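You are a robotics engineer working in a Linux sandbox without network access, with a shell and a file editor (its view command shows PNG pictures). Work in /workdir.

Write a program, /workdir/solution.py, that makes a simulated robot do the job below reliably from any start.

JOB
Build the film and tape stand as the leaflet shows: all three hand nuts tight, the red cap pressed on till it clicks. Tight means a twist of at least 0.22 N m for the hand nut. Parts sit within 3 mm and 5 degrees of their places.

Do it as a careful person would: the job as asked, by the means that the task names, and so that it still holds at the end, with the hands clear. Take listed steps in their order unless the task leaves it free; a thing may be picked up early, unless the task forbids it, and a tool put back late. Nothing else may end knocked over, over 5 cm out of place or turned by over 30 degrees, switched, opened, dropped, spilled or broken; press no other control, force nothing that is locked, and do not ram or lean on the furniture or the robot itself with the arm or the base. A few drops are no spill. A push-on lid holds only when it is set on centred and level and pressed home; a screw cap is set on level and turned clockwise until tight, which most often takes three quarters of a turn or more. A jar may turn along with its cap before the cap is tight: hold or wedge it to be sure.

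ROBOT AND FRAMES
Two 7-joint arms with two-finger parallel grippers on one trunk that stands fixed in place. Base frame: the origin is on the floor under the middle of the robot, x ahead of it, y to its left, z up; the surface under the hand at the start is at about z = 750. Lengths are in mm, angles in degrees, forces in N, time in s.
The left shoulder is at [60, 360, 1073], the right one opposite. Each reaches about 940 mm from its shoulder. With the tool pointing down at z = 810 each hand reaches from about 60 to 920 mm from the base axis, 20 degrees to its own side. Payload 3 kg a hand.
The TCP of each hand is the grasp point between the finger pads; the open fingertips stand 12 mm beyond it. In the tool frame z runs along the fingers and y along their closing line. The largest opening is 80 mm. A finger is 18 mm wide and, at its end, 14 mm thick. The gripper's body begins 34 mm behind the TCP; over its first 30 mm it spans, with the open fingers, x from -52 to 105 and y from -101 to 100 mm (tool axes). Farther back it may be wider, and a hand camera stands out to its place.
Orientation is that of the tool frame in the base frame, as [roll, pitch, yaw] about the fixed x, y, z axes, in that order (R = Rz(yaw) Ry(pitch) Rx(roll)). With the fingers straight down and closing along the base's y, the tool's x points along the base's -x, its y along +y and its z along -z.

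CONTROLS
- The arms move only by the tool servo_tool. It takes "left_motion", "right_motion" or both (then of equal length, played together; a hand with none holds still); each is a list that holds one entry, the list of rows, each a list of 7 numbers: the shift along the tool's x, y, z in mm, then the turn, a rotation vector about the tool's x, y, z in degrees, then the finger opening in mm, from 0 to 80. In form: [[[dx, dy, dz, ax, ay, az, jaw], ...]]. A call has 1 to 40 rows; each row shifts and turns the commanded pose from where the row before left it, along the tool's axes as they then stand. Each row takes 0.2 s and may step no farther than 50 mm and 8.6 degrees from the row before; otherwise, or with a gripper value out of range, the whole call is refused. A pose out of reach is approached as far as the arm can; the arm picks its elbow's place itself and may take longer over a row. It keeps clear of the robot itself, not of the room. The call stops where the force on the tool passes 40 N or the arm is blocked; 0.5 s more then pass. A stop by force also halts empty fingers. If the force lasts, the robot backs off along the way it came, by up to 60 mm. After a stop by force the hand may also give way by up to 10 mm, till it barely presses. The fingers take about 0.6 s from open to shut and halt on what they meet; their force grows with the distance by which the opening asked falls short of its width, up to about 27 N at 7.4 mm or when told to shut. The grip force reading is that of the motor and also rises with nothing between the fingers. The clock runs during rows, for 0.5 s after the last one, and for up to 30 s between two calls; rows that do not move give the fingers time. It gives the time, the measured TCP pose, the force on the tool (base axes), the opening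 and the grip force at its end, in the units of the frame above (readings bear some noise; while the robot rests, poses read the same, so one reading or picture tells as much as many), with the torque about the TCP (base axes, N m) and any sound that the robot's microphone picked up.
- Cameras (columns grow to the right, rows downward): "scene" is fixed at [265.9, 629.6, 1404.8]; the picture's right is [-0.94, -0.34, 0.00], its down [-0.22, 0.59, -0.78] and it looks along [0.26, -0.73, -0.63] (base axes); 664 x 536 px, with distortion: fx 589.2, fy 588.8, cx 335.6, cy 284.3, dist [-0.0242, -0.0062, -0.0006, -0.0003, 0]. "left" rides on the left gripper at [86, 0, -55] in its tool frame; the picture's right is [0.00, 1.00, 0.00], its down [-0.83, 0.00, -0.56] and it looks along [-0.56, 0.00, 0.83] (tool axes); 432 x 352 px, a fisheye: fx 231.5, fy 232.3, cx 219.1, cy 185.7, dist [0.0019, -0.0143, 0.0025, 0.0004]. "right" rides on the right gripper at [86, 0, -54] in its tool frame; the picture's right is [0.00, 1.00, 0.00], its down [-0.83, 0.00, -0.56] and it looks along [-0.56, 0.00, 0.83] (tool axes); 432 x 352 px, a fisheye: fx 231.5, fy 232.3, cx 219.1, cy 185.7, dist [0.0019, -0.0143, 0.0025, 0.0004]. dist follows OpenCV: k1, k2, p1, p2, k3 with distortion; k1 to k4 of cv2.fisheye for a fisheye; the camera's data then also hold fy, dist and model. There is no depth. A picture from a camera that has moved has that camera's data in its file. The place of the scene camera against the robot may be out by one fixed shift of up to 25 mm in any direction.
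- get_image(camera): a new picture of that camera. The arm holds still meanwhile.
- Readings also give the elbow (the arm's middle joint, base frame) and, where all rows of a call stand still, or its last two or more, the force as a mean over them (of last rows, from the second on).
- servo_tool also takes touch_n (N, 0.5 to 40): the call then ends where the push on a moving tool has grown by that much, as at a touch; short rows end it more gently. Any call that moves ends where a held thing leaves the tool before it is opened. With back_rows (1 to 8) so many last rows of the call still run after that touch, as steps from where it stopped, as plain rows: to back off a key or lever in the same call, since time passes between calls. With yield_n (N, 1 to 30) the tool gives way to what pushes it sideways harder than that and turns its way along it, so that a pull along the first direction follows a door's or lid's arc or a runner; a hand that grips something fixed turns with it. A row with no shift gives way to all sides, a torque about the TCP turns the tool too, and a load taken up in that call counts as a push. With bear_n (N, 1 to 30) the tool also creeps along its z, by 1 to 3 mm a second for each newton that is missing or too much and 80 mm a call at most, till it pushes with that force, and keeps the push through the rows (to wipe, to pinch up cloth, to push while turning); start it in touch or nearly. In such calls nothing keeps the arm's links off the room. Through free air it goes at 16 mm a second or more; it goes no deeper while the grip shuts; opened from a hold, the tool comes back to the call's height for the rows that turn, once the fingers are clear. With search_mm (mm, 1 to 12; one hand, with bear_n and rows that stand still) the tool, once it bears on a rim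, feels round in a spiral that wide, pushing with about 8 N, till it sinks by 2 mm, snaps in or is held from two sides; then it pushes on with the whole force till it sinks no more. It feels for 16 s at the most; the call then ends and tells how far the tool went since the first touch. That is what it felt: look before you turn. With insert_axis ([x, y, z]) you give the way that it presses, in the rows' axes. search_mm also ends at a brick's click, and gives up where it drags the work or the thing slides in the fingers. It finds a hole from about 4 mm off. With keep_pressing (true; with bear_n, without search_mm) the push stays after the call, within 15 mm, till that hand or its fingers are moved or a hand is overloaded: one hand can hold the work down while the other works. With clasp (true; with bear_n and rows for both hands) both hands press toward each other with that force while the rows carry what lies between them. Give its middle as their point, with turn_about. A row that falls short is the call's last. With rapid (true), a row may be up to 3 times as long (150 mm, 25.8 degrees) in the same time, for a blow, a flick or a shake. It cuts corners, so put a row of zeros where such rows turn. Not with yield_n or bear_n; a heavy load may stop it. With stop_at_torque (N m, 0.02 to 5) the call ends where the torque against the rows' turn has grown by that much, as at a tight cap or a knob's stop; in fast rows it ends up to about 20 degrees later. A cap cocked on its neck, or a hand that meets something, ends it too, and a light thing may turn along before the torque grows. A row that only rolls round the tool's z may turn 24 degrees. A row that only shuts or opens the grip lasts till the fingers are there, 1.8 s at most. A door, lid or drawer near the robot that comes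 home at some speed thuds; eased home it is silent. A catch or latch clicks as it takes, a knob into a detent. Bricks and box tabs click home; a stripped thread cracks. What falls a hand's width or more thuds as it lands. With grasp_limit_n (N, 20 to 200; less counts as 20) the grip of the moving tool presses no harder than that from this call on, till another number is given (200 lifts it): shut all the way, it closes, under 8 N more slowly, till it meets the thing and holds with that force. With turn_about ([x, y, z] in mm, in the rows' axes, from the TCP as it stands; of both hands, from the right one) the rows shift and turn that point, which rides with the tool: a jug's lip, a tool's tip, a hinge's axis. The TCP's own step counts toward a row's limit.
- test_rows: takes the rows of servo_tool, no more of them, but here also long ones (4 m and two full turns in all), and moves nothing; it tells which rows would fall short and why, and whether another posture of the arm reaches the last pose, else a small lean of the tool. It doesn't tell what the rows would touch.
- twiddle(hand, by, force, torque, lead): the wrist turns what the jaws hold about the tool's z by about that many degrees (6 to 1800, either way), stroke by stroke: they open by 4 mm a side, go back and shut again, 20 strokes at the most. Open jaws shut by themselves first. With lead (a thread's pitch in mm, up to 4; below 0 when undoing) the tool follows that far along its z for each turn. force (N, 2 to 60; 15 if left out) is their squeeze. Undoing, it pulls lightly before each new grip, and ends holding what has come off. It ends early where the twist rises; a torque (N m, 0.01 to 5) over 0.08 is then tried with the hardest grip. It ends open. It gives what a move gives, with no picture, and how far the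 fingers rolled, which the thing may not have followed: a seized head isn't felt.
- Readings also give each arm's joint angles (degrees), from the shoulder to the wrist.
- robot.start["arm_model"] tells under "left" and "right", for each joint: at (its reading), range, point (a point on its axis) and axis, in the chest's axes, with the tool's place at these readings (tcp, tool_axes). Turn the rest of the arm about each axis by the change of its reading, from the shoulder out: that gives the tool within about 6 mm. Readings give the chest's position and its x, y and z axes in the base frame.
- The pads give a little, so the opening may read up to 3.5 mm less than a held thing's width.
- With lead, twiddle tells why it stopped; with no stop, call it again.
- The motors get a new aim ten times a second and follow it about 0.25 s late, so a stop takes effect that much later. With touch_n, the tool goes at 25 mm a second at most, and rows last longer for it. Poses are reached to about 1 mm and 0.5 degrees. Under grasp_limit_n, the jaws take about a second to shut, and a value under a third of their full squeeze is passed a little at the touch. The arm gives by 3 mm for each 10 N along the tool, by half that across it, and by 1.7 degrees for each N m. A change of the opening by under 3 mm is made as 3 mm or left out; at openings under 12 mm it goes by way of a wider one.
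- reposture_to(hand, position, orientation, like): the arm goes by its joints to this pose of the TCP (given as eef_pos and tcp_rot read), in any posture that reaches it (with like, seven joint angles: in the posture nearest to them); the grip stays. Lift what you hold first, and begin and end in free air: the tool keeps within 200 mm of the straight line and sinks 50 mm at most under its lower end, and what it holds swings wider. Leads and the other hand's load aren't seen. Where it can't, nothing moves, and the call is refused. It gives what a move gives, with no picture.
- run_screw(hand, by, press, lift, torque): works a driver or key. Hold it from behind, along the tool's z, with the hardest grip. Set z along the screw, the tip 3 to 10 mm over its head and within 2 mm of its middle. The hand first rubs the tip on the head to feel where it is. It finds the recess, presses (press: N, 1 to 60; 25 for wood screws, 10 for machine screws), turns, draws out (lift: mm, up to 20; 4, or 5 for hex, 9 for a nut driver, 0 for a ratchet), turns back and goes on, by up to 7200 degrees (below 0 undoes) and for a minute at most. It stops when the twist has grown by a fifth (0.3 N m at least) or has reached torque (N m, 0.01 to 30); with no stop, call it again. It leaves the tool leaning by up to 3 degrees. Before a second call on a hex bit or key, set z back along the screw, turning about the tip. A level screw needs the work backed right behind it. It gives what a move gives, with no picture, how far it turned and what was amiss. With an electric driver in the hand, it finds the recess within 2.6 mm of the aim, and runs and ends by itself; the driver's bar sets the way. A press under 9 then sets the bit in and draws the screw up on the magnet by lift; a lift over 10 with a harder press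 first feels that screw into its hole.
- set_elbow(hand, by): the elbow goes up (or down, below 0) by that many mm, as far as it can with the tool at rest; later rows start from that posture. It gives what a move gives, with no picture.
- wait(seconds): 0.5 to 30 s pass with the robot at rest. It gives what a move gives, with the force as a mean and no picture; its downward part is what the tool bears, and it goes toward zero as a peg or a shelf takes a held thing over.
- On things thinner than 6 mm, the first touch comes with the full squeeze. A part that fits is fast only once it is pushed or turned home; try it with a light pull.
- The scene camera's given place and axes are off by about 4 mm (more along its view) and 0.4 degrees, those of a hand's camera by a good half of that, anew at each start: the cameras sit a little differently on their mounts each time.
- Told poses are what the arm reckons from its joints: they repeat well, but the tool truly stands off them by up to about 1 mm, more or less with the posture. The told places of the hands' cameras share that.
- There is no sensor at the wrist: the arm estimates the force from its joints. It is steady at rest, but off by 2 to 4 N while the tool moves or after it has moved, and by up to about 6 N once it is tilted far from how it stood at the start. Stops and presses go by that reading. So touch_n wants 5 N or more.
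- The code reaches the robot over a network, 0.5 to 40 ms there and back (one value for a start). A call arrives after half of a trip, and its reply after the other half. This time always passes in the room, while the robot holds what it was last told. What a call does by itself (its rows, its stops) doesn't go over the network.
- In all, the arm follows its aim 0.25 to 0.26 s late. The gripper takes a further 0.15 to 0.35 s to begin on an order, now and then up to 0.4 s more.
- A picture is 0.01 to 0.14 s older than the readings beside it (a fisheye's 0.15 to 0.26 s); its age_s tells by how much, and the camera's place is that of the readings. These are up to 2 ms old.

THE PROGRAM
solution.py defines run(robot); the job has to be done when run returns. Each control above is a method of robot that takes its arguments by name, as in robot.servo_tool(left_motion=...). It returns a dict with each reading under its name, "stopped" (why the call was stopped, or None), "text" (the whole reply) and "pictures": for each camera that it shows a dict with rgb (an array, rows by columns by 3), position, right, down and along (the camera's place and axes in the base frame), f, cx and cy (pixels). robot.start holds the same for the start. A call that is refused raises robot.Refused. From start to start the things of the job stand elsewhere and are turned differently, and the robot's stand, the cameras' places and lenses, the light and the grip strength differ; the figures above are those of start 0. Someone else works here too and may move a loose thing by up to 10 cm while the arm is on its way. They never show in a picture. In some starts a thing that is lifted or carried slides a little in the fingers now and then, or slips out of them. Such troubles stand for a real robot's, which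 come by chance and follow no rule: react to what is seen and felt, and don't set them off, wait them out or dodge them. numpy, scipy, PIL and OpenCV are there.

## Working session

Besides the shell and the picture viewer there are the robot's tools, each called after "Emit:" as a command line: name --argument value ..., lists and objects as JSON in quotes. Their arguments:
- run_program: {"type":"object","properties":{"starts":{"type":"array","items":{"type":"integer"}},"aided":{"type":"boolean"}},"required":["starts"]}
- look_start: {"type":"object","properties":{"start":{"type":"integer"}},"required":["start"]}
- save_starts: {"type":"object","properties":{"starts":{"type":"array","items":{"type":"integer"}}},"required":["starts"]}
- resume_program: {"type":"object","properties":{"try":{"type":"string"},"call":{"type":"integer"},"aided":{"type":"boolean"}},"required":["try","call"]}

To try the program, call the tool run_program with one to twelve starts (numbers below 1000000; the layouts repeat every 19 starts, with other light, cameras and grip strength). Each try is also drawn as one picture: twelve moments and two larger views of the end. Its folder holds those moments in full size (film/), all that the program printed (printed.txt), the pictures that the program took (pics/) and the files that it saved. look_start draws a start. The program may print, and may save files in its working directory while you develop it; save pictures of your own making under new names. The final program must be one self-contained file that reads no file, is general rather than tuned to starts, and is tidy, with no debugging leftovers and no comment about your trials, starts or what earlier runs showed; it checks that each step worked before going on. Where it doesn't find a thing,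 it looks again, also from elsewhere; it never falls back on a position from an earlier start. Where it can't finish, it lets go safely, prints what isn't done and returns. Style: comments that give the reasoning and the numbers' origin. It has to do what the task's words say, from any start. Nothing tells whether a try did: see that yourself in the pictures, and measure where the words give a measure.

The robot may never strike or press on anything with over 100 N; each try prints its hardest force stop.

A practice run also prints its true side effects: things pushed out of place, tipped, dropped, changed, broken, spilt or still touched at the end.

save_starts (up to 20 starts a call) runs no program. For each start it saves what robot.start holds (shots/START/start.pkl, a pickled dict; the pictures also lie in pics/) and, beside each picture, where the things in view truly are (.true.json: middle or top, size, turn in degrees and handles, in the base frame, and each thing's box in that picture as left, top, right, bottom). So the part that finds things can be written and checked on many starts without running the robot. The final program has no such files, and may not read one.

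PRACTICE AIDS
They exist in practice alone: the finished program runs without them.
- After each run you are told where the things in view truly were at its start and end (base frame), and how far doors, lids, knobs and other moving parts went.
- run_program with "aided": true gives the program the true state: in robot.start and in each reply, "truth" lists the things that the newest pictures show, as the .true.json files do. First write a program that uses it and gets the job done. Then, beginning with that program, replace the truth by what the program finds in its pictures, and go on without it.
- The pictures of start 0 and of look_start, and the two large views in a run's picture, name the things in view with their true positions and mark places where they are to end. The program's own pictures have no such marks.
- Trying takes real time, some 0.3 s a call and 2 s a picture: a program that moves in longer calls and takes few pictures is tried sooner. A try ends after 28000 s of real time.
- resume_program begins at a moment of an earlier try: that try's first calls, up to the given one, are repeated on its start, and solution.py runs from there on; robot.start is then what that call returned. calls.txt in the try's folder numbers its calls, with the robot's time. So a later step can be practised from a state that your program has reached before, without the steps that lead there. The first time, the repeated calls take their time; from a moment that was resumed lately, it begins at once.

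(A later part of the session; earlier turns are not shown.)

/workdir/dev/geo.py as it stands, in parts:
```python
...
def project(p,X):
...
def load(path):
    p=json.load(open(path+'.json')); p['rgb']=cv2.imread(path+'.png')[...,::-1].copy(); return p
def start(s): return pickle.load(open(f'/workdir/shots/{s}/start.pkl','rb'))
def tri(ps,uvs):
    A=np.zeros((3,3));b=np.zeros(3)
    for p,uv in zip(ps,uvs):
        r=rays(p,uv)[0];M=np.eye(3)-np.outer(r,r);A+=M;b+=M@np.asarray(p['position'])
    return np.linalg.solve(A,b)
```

```bash
cd /workdir; cat > dev/mot.py <<'E'
import numpy as np
from scipy.spatial.transform import Rotation as Rot
DOWN=np.diag([-1.,1.,-1.])
def Rz(a): return Rot.from_euler('z',a,degrees=True).as_matrix()
def Ry(a): return Rot.from_euler('y',a,degrees=True).as_matrix()
def Rx(a): return Rot.from_euler('x',a,degrees=True).as_matrix()
class Arm:
    def __init__(s,robot,side,state):
        s.r=robot;s.side=side;s.st=state;s.jaw=80.
    @property
    def pos(s): return np.array(s.st['last'][s.side+'_eef_pos'],float)
    @property
    def R(s): return Rot.from_euler('xyz',s.st['last'][s.side+'_tcp_rot'],degrees=True).as_matrix()
    def rows(s,pos,R,jaw,step=40,astep=8,p0=None,R0=None):
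        p0=s.pos if p0 is None else p0;R0=s.R if R0 is None else R0
        d=np.asarray(pos,float)-p0; rv=Rot.from_matrix(R0.T@R).as_rotvec()
        n=max(1,int(np.ceil(max(np.linalg.norm(d)/step,np.degrees(np.linalg.norm(rv))/astep))))
        out=[]
        for i in range(n):
            Ri=R0@Rot.from_rotvec(rv*i/n).as_matrix()
            out.append([*(Ri.T@d/n),*np.degrees(rv/n),jaw])
        return [[float(v) for v in r] for r in out]
    def send(s,rows,**kw):
        r=s.r.servo_tool(**{s.side+'_motion':[rows]},**kw); s.st['last']=r; return r
    def go(s,pos,R=None,jaw=None,step=40,hold=0,**kw):
        if R is None:R=s.R
        if jaw is not None:s.jaw=jaw
        rows=s.rows(pos,R,s.jaw,step)+[[0,0,0,0,0,0,s.jaw]]*hold
        for i in range(0,len(rows),40): r=s.send(rows[i:i+40],**kw)
        return r
E
cat dev/mot.py > solution.py; cat >> solution.py <<'E'
def run(robot):
    st={'last':robot.start}
    L=Arm(robot,'left',st);Rr=Arm(robot,'right',st)
    r=Rr.go([450,-450,1060],DOWN); print(r['text']); print(r.keys(), r['pictures'].keys())
    for pos,R in [([600,-40,1050],Ry(-26)@DOWN),([640,60,1040],Ry(-26)@DOWN),([640,-140,1040],Ry(-26)@DOWN)]:
        r=L.go(pos,R); print(pos,r['left_eef_pos'],r['left_tcp_rot'],r['stopped'],r['time_s'])
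        r=robot.get_image(camera='left'); print(r['text'], r.keys())
    r=robot.get_image(camera='scene')
E
```

```text
(no output)
```

Emit:
run_program --starts '[11]' --aided true

```text
start 11: the program ran to its end; ended at 7 s after 8 calls; force stops 0; side effects: none; picture: runs/003_start11/film.png
truly, at the start (base frame, mm): tape hub middle [419.0, 212.0, 780.0], turned 16.0 degrees; clear tape roll middle [733.0, 349.0, 780.0], turned -123.0 degrees; cover disc middle [513.0, -285.0, 765.0], turned -90.0 degrees; tape hub middle [439.0, 343.0, 782.0], turned -73.0 degrees; red tape roll middle [668.0, 196.0, 780.0], turned -90.0 degrees; cover disc middle [513.0, -409.0, 765.0], turned -90.0 degrees; brake pad middle [800.0, -341.0, 754.0], turned -134.0 degrees; film seat middle [626.0, -361.0, 766.0], turned 178.0 degrees; black film roll middle [736.0, -482.0, 804.0], turned 49.0 degrees; film cone middle [634.0, -198.0, 772.0], turned 38.0 degrees; brass spacer middle [614.0, 16.0, 763.0], turned 70.0 degrees; film guide middle [713.0, -340.0, 806.0], turned -90.0 degrees; pin cap middle [691.0, 2.0, 764.0], turned -74.0 degrees; hand nut middle [692.0, -102.0, 764.0], turned 147.0 degrees; hand nut middle [705.0, 80.0, 764.0], turned -124.0 degrees; hand nut middle [623.0, 91.0, 764.0], turned 135.0 degrees
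truly, at the end (base frame, mm): tape hub middle [419.0, 212.0, 780.0], turned 16.0 degrees; clear tape roll middle [733.0, 349.0, 780.0], turned -123.0 degrees; cover disc middle [513.0, -285.0, 765.0], turned -90.0 degrees; tape hub middle [439.0, 343.0, 782.0], turned -73.0 degrees; red tape roll middle [668.0, 196.0, 780.0], turned -90.0 degrees; cover disc middle [513.0, -409.0, 765.0], turned -90.0 degrees; brake pad middle [800.0, -341.0, 754.0], turned -134.0 degrees; film seat middle [626.0, -361.0, 766.0], turned 178.0 degrees; black film roll middle [736.0, -482.0, 804.0], turned 49.0 degrees; film cone middle [634.0, -198.0, 772.0], turned 38.0 degrees; brass spacer middle [614.0, 16.0, 763.0], turned 70.0 degrees; film guide middle [713.0, -340.0, 806.0], turned -90.0 degrees; pin cap middle [691.0, 2.0, 764.0], turned -74.0 degrees; hand nut middle [692.0, -102.0, 764.0], turned 147.0 degrees; hand nut middle [705.0, 80.0, 764.0], turned -124.0 degrees; hand nut middle [623.0, 91.0, 764.0], turned 135.0 degrees
time_s: 1.7
left_eef_pos: [576.0, 301.6, 1044.8]
left_tcp_rot: [-179.9, 0.0, -179.9]
left_force: [0.7, -0.3, -0.1]
left_wrist_torque: [-0.06, 0.16, 0.03]
left_gripper_width: 80.1
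left_gripper_force: 0.0
left_joint angles: [5.2, -3.2, 1.3, 126.4, 0.2, 56.8, 6.5]
left_elbow: [125.0, 351.8, 1392.9]
right_eef_pos: [448.9, -449.9, 1059.8]
right_tcp_rot: [179.9, 0.2, -180.0]
right_force: [-0.7, -0.4, 0.0]
right_wrist_torque: [-0.03, 0.05, -0.11]
right_gripper_width: 80.1
right_gripper_force: 0.1
right_joint angles: [-4.0, -25.7, -8.6, 146.4, -4.2, 58.9, -9.6]
right_elbow: [-4.0, -368.2, 1392.9]
right joints allow a turn about the tool's z of: [180.0, -240.0]
chest position: [0.2, 0.1, 1072.9]
chest axes: [[1.0, 0.0, 0.0], [0.0, 1.0, -0.0002], [0.0, 0.0002, 1.0]]
dict_keys(['stopped', 'text', 'time_s', 'left_eef_pos', 'left_tcp_rot', 'left_force', 'left_wrist_torque', 'left_gripper_width', 'left_gripper_force', 'left_joint angles', 'left_elbow', 'right_eef_pos', 'right_tcp_rot', 'right_force', 'right_wrist_torque', 'right_gripper_width', 'right_gripper_force', 'right_joint angles', 'right_elbow', "right joints allow a turn about the tool's z of", 'chest position', 'chest axes', 'truth', 'pictures']) dict_keys([])
[600, -40, 1050] [600.8, -41.3, 1049.4] [179.9, 25.9, -179.8] None 4.0
taken dict_keys(['stopped', 'text', 'taken', 'truth', 'pictures'])
[640, 60, 1040] [639.9, 60.2, 1040.3] [-179.9, 26.0, 179.9] None 5.2
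taken dict_keys(['stopped', 'text', 'taken', 'truth', 'pictures'])
[640, -140, 1040] [640.1, -139.9, 1039.4] [179.9, 26.0, -180.0] None 6.9
taken dict_keys(['stopped', 'text', 'taken', 'truth', 'pictures'])
```

```bash
cd /workdir; ls -R runs/003_start11 | head -60; cat runs/003_start11/calls.txt; python3 -c "
import cv2,glob,numpy as np
f=sorted(glob.glob('runs/003_start11/pics/*left.png'));print(f)
ims=[cv2.resize(cv2.imread(x)[::-1,::-1],None,fx=2,fy=2,interpolation=cv2.INTER_CUBIC) for x in f[-3:]]
cv2.imwrite('pics/v.png',np.vstack([np.hstack(ims[:2]),np.hstack([ims[2],ims[2]*0])]))
"
```

```text
runs/003_start11:
calls.txt
film
film.png
pics
printed.txt
solution.py

runs/003_start11/film:
00_0s.png
01_0s.png
02_5s.png
03_5s.png
04_5s.png
05_5s.png
06_7s.png
07_7s.png
08_7s.png
09_7s.png
10_7s.png
11_7s.png

runs/003_start11/pics:
000_left.json
000_left.png
000_right.json
000_right.png
000_scene.json
000_scene.png
003_left.json
003_left.png
006_left.json
006_left.png
008_left.json
008_left.png
009_scene.json
009_scene.png
1 1.7 s servo_tool
2 4.0 s servo_tool
3 4.0 s get_image
4 5.2 s servo_tool
5 5.2 s get_image
6 6.9 s servo_tool
7 6.9 s get_image
8 6.9 s get_image
['runs/003_start11/pics/000_left.png', 'runs/003_start11/pics/003_left.png', 'runs/003_start11/pics/006_left.png', 'runs/003_start11/pics/008_left.png']
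```

View /workdir/pics/v.png

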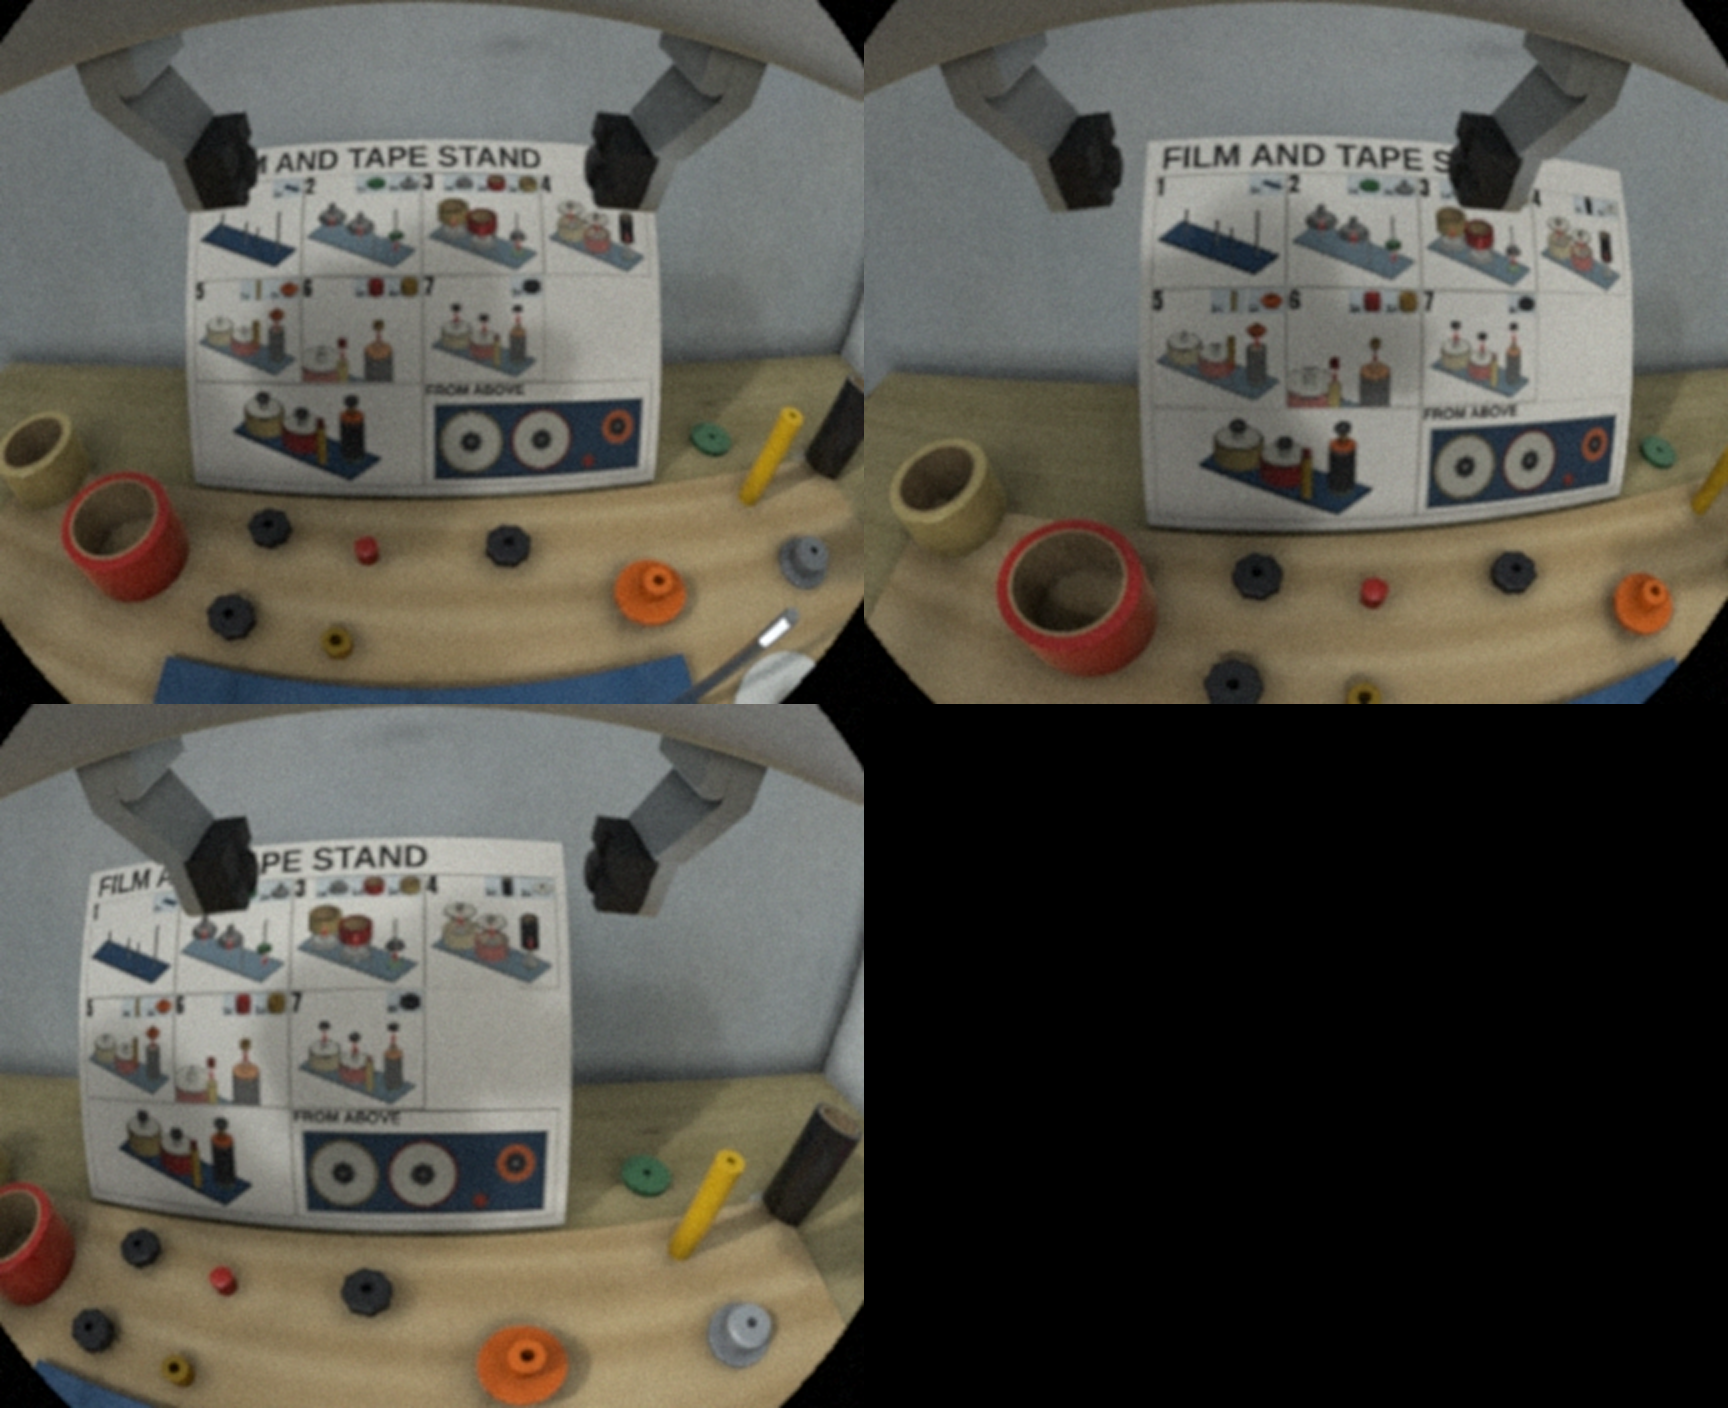

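```bash
cd /workdir; python3 -c "
import sys; sys.path.insert(0,'dev')
from geo import *
ps=[load(f'runs/003_start11/pics/00{i}_left') for i in (3,6,8)]
def uv(x,y): return (431-(x-.5)/2,351-(y-.5)/2)
print('TL',tri(ps[1:],[uv(1148-864,142),uv(92,874-704)]))
print('TR',tri(ps[1:],[uv(1620-864,172),uv(563,842-704)]))
print('BL',tri(ps,[uv(195,481),uv(1147-864,524),uv(92,1197-704)]))
print('BR',tri(ps,[uv(656,480),uv(1620-864,494),uv(566,1223-704)]))
"
```

```text
TL [ 902.71468213  170.28818016 1014.75627804]
TR [ 898.41549346 -246.54422119 1016.2478089 ]
BL [753.97597738 170.45294851 754.93320526]
BR [ 754.68745599 -250.60754522  756.99934568]
```

```bash
cd /workdir; cat dev/mot.py > solution.py; cat >> solution.py <<'E'
def run(robot):
    st={'last':robot.start}
    L=Arm(robot,'left',st);Rr=Arm(robot,'right',st)
    r=Rr.go([450,-500,1060],DOWN)
    B=np.array([754,0,756.]);U=np.array([146,0,259.]);n=np.array([-259,0,146.]);n/=np.linalg.norm(n)
    R=Ry(-26)@DOWN
    L.go([600,120,1050],R)
    for v,ys in [(0.78,[118,14,-92,-196]),(0.48,[-92,14,118]),(0.2,[65,-145])]:
        for y in ys:
            c=B+U*v+np.array([0,y,0])+n*(135 if v>0.3 else 150)
            pos=c-R@np.array([86,0,-55])
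            r=L.go(pos,R,hold=1); print(pos,r['left_eef_pos'],r['left_tcp_rot'],r['stopped'],r['time_s'])
            r=robot.get_image(camera='left')
E
```

```text
(no output)
```

Emit:
run_program --starts '[11]'

```text
start 11: the program ran to its end; ended at 18 s after 20 calls; force stops 0; side effects: none; picture: runs/004_start11/film.png
truly, at the start (base frame, mm): tape hub middle [419.0, 212.0, 780.0], turned 16.0 degrees; clear tape roll middle [733.0, 349.0, 780.0], turned -123.0 degrees; cover disc middle [513.0, -285.0, 765.0], turned -90.0 degrees; tape hub middle [439.0, 343.0, 782.0], turned -73.0 degrees; red tape roll middle [668.0, 196.0, 780.0], turned -90.0 degrees; cover disc middle [513.0, -409.0, 765.0], turned -90.0 degrees; brake pad middle [800.0, -341.0, 754.0], turned -134.0 degrees; film seat middle [626.0, -361.0, 766.0], turned 178.0 degrees; black film roll middle [736.0, -482.0, 804.0], turned 49.0 degrees; film cone middle [634.0, -198.0, 772.0], turned 38.0 degrees; brass spacer middle [614.0, 16.0, 763.0], turned 70.0 degrees; film guide middle [713.0, -340.0, 806.0], turned -90.0 degrees; pin cap middle [691.0, 2.0, 764.0], turned -74.0 degrees; hand nut middle [692.0, -102.0, 764.0], turned 147.0 degrees; hand nut middle [705.0, 80.0, 764.0], turned -124.0 degrees; hand nut middle [623.0, 91.0, 764.0], turned 135.0 degrees
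truly, at the end (base frame, mm): tape hub middle [419.0, 212.0, 780.0], turned 16.0 degrees; clear tape roll middle [733.0, 349.0, 780.0], turned -123.0 degrees; cover disc middle [513.0, -285.0, 765.0], turned -90.0 degrees; tape hub middle [439.0, 343.0, 782.0], turned -73.0 degrees; red tape roll middle [668.0, 196.0, 780.0], turned -90.0 degrees; cover disc middle [513.0, -409.0, 765.0], turned -90.0 degrees; brake pad middle [800.0, -341.0, 754.0], turned -134.0 degrees; film seat middle [626.0, -361.0, 766.0], turned 178.0 degrees; black film roll middle [736.0, -482.0, 804.0], turned 49.0 degrees; film cone middle [634.0, -198.0, 772.0], turned 38.0 degrees; brass spacer middle [614.0, 16.0, 763.0], turned 70.0 degrees; film guide middle [713.0, -340.0, 806.0], turned -90.0 degrees; pin cap middle [691.0, 2.0, 764.0], turned -74.0 degrees; hand nut middle [692.0, -102.0, 764.0], turned 147.0 degrees; hand nut middle [705.0, 80.0, 764.0], turned -124.0 degrees; hand nut middle [623.0, 91.0, 764.0], turned 135.0 degrees
[ 851.68468432  118.         1012.57927482] [850.5, 117.3, 1012.5] [179.9, 26.0, 180.0] None 7.0
[ 851.68468432   14.         1012.57927482] [852.2, 13.6, 1012.7] [179.9, 26.0, 179.9] None 8.3
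[ 851.68468432  -92.         1012.57927482] [851.4, -14.8, 1012.2] [-180.0, 26.0, 179.9] None 9.4
[ 851.68468432 -196.         1012.57927482] [850.3, -15.9, 1012.4] [180.0, 25.9, 180.0] None 10.1
[807.88468432 -92.         934.87927482] [807.9, -92.7, 935.0] [-180.0, 26.0, 180.0] None 11.6
[807.88468432  14.         934.87927482] [808.2, 14.6, 934.9] [-179.9, 26.0, 180.0] None 12.9
[807.88468432 118.         934.87927482] [808.0, 118.2, 935.3] [-179.9, 26.0, 180.0] None 14.2
[753.93779357  65.         869.7251669 ] [753.7, 65.6, 869.3] [-180.0, 26.0, 180.0] None 15.7
[ 753.93779357 -145.          869.7251669 ] [754.2, -145.9, 868.6] [179.8, 26.1, -180.0] None 17.6
```

```bash
cd /workdir; python3 -c "
import sys,glob; sys.path.insert(0,'dev')
from geo import *
f=sorted(glob.glob('runs/004_start11/pics/*left.png'))[1:]
B=np.array([754,0,756.]);U=np.array([146,0,259.])
ys=np.arange(175,-255,-0.25);vs=np.linspace(1.02,-0.02,1240)
Y,V=np.meshgrid(ys,vs);X=B+U*V[...,None];X[...,1]=Y
acc=np.zeros(X.shape);w=np.zeros(Y.shape)
for x in f:
    p=load(x[:-4]);uv=project(p,X.reshape(-1,3)).reshape(*Y.shape,2).astype('f4')
    im=cv2.remap(p['rgb'],uv[...,0],uv[...,1],cv2.INTER_CUBIC)
    d=np.linalg.norm(X-p['position'],axis=2);ww=(uv[...,1]<235)*(uv[...,1]>5)*(abs(uv[...,0]-216)<190)/d**1
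    m=ww>w;acc[m]=im[m];w[m]=ww[m]
cv2.imwrite('pics/v.png',np.clip(acc*1.25,0,255).astype('u1')[...,::-1])
"
```

```text
(no output)
```

View /workdir/pics/v.png

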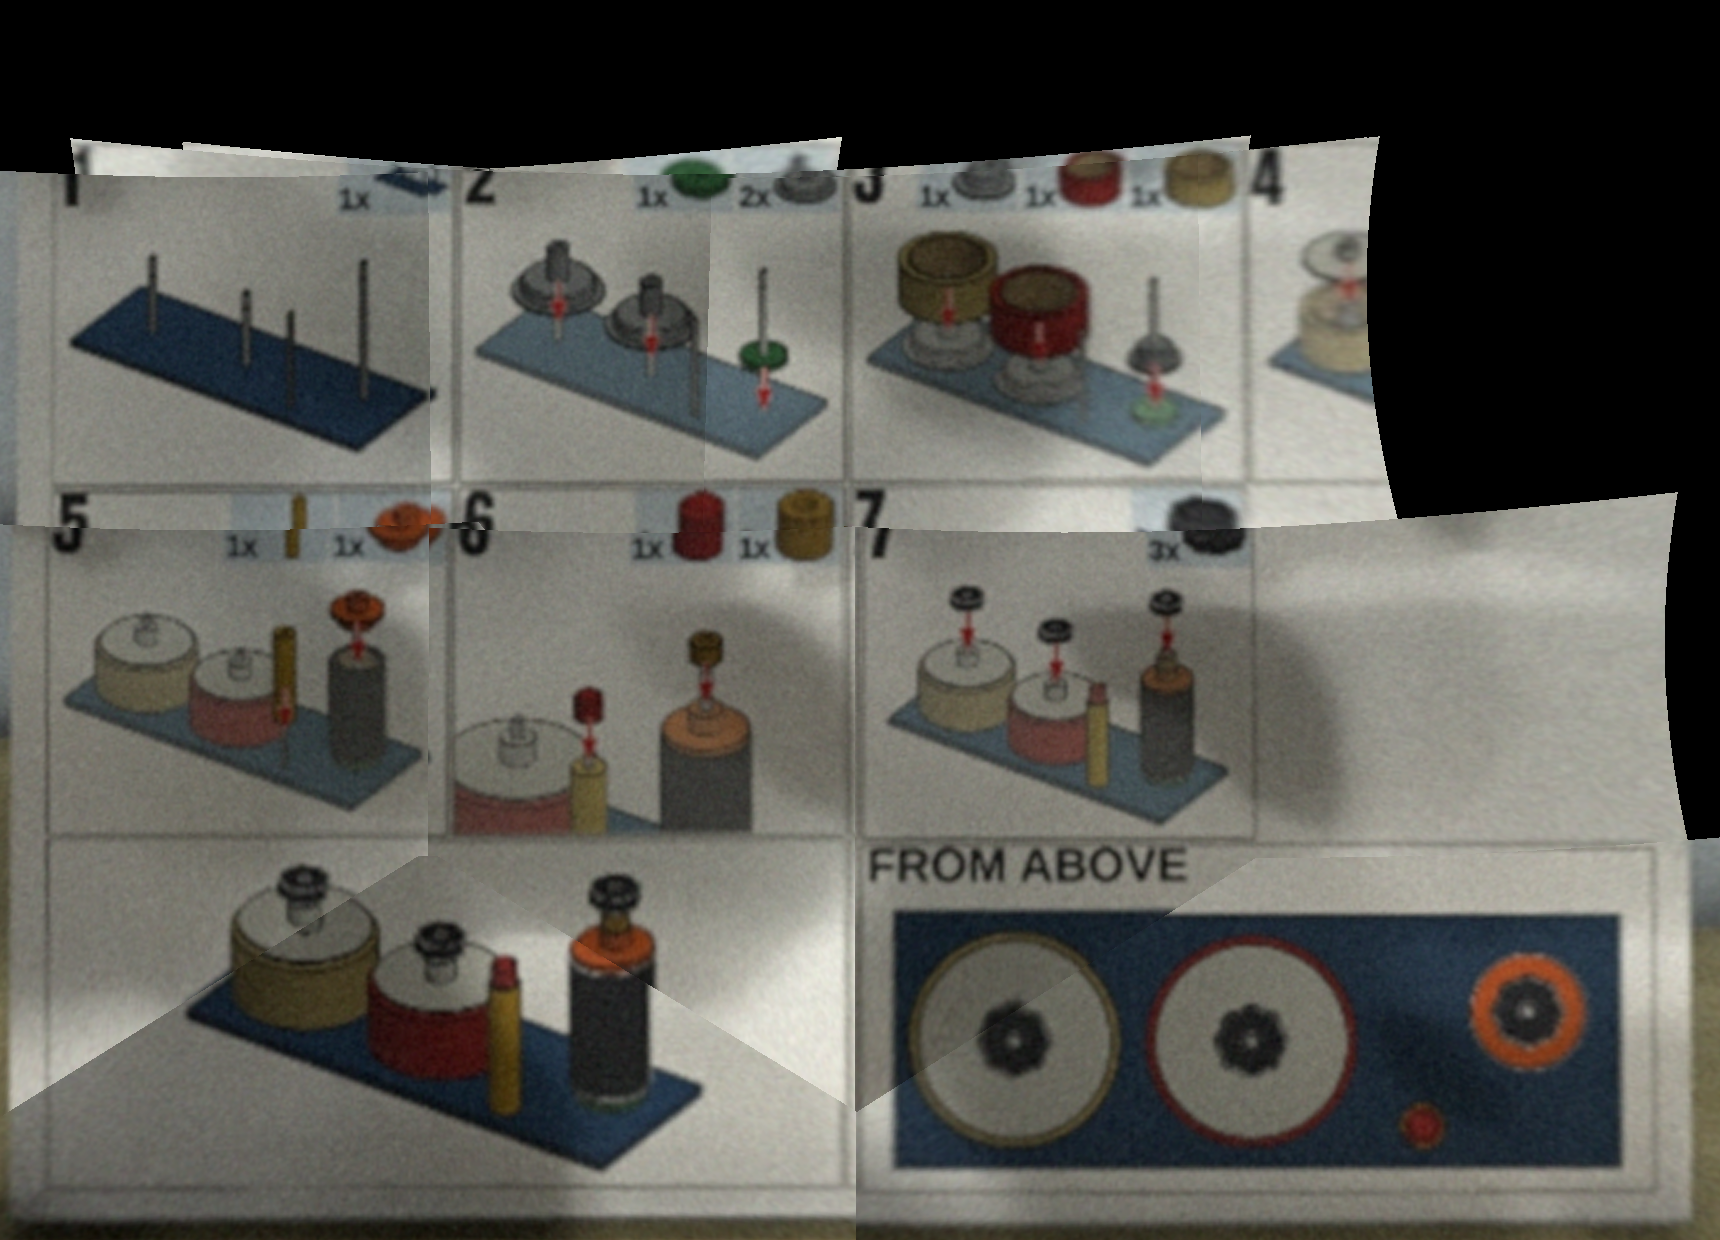

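```bash
cd /workdir; cat dev/mot.py > solution.py; cat >> solution.py <<'E'
import json
def run(robot):
    st={'last':robot.start}
    L=Arm(robot,'left',st);Rr=Arm(robot,'right',st)
    print(json.dumps(robot.start['truth'])[:600])
    Rr.go([450,-500,1060],DOWN)
    def shot(A,pos,R):
        r=A.go(pos,R,hold=2); print(pos,r[A.side+'_eef_pos'],r[A.side+'_tcp_rot'],r['stopped'],r['time_s'],r[A.side+'_force'])
        r=robot.get_image(camera=A.side)
    # base from several sides
    for y in (200,70,-40,-150):
        shot(L,[480,y,960],DOWN)
    for y in (-150,-40,70):
        shot(L,[420,y,900],Ry(-30)@DOWN)
    L.go([420,70,960],DOWN)
    shot(L,[430,280,900],DOWN)
    shot(L,[600,280,900],DOWN)
    shot(L,[620,50,900],DOWN)
    L.go([500,350,1050],DOWN)
    shot(Rr,[500,-340,900],DOWN)
    shot(Rr,[590,-290,940],Ry(-20)@DOWN)
    shot(Rr,[650,-420,940],Ry(-20)@DOWN)
    shot(Rr,[450,-160,960],DOWN)
    shot(Rr,[450,-40,960],DOWN)
E
```

```text
(no output)
```

Emit:
run_program --starts '[11]' --aided true

```text
start 11: the program ran to its end; ended at 33 s after 33 calls; force stops 0; side effects: none; picture: runs/005_start11/film.png
truly, at the start (base frame, mm): tape hub middle [419.0, 212.0, 780.0], turned 16.0 degrees; clear tape roll middle [733.0, 349.0, 780.0], turned -123.0 degrees; cover disc middle [513.0, -285.0, 765.0], turned -90.0 degrees; tape hub middle [439.0, 343.0, 782.0], turned -73.0 degrees; red tape roll middle [668.0, 196.0, 780.0], turned -90.0 degrees; cover disc middle [513.0, -409.0, 765.0], turned -90.0 degrees; brake pad middle [800.0, -341.0, 754.0], turned -134.0 degrees; film seat middle [626.0, -361.0, 766.0], turned 178.0 degrees; black film roll middle [736.0, -482.0, 804.0], turned 49.0 degrees; film cone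 middle [634.0, -198.0, 772.0], turned 38.0 degrees; brass spacer middle [614.0, 16.0, 763.0], turned 70.0 degrees; film guide middle [713.0, -340.0, 806.0], turned -90.0 degrees; pin cap middle [691.0, 2.0, 764.0], turned -74.0 degrees; hand nut middle [692.0, -102.0, 764.0], turned 147.0 degrees; hand nut middle [705.0, 80.0, 764.0], turned -124.0 degrees; hand nut middle [623.0, 91.0, 764.0], turned 135.0 degrees
truly, at the end (base frame, mm): tape hub middle [419.0, 212.0, 780.0], turned 16.0 degrees; clear tape roll middle [733.0, 349.0, 780.0], turned -123.0 degrees; cover disc middle [513.0, -285.0, 765.0], turned -90.0 degrees; tape hub middle [439.0, 343.0, 782.0], turned -73.0 degrees; red tape roll middle [668.0, 196.0, 780.0], turned -90.0 degrees; cover disc middle [513.0, -409.0, 765.0], turned -90.0 degrees; brake pad middle [800.0, -341.0, 754.0], turned -134.0 degrees; film seat middle [626.0, -361.0, 766.0], turned 178.0 degrees; black film roll middle [736.0, -482.0, 804.0], turned 49.0 degrees; film cone middle [634.0, -198.0, 772.0], turned 38.0 degrees; brass spacer middle [614.0, 16.0, 763.0], turned 70.0 degrees; film guide middle [713.0, -340.0, 806.0], turned -90.0 degrees; pin cap middle [691.0, 2.0, 764.0], turned -74.0 degrees; hand nut middle [692.0, -102.0, 764.0], turned 147.0 degrees; hand nut middle [705.0, 80.0, 764.0], turned -124.0 degrees; hand nut middle [623.0, 91.0, 764.0], turned 135.0 degrees
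[{"name": "tape hub", "centre": [419.0, 212.0, 780.0], "size": [92.0, 92.0, 53.0], "yaw": 16.0, "tilt": 5, "foot_top_z": [749.0, 811.0]}, {"name": "clear tape roll", "centre": [733.0, 349.0, 780.0], "size": [100.0, 100.0, 48.0], "yaw": -123.0, "tilt": 0, "foot_top_z": [756.0, 804.0]}, {"name": "cover disc", "centre": [513.0, -285.0, 765.0], "size": [92.0, 92.0, 19.0], "yaw": -90.0, "tilt": 0, "foot_top_z": [756.0, 775.0]}, {"name": "tape hub", "centre": [439.0, 343.0, 782.0], "size": [92.0, 92.0, 53.0], "yaw": -73.0, "tilt": 7, "foot_top_z": [748.0, 815.0]}, {"name": "red tape roll", "centre":
[480, 200, 960] [479.7, 200.0, 960.0] [180.0, 0.0, -179.9] None 3.8 [0.0, 1.6, -1.2]
[480, 70, 960] [480.2, 69.6, 959.5] [180.0, 0.0, -179.9] None 5.6 [-0.4, 2.0, 0.6]
[480, -40, 960] [479.0, -39.6, 960.0] [-180.0, -0.1, 179.7] None 7.1 [-0.3, 0.5, -1.2]
[480, -150, 960] [480.7, -150.4, 959.9] [-180.0, -0.1, -179.8] None 8.6 [1.2, 1.4, -1.2]
[420, -150, 900] [420.0, -149.2, 900.0] [-179.8, 30.1, 179.8] None 10.3 [0.3, 1.3, -1.2]
[420, -40, 900] [419.6, -40.4, 900.5] [179.6, 30.2, -180.0] None 11.8 [-1.6, 0.5, -0.7]
[420, 70, 900] [420.3, 69.9, 899.5] [-179.9, 29.8, -179.8] None 13.3 [0.1, 1.8, -1.1]
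[430, 280, 900] [430.4, 280.0, 899.5] [179.9, 0.1, 179.8] None 16.8 [-0.2, -0.8, 0.3]
[600, 280, 900] [600.1, 280.5, 899.9] [179.9, -0.2, -179.8] None 18.7 [-0.8, 1.3, -2.6]
[620, 50, 900] [619.5, 50.0, 900.3] [-179.8, 0.2, 179.8] None 20.8 [-0.7, 2.7, -0.6]
[500, -340, 900] [499.8, -340.3, 899.7] [-180.0, 0.1, -180.0] None 25.3 [-0.9, 0.7, 0.7]
[590, -290, 940] [589.8, -290.0, 940.5] [-180.0, 19.7, 179.7] None 26.9 [-1.7, -0.7, -0.4]
[650, -420, 940] [650.7, -420.2, 939.6] [179.9, 20.1, -179.7] None 28.6 [-1.1, -0.1, -0.4]
[450, -160, 960] [449.8, -159.4, 960.0] [-179.8, 0.2, -180.0] None 31.3 [-0.7, -0.3, 0.5]
[450, -40, 960] [450.6, -40.1, 959.8] [-179.8, -0.3, 179.9] None 32.8 [-1.8, 0.2, 0.4]
```

```bash
cd /workdir; cat > dev/sheet.py <<'E'
import sys,glob,cv2,numpy as np,os
def sheet(files,out='/workdir/pics/v.png',cols=3,k=1.5,flip=True):
    ims=[]
    for x in files:
        im=cv2.imread(x) if isinstance(x,str) else x
        if flip: im=im[::-1,::-1]
        im=cv2.resize(im,None,fx=k,fy=k,interpolation=cv2.INTER_CUBIC)
        if isinstance(x,str): cv2.putText(im,os.path.basename(x)[:-4],(5,18),0,0.55,(0,255,255),1)
        ims.append(im)
    h=max(i.shape[0] for i in ims);w=max(i.shape[1] for i in ims)
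    ims=[np.pad(i,((0,h-i.shape[0]),(0,w-i.shape[1]),(0,0))) for i in ims]
    while len(ims)%cols: ims.append(ims[0]*0)
    cv2.imwrite(out,np.vstack([np.hstack(ims[i:i+cols]) for i in range(0,len(ims),cols)]))
E
python3 -c "
import sys; sys.path.insert(0,'dev')
from sheet import *
f=[x for x in sorted(glob.glob('runs/005_start11/pics/*.png')) if '/000' not in x]
sheet(f[:9],'pics/v.png');sheet(f[9:],'pics/v2.png')
"
```

```text
(no output)
```

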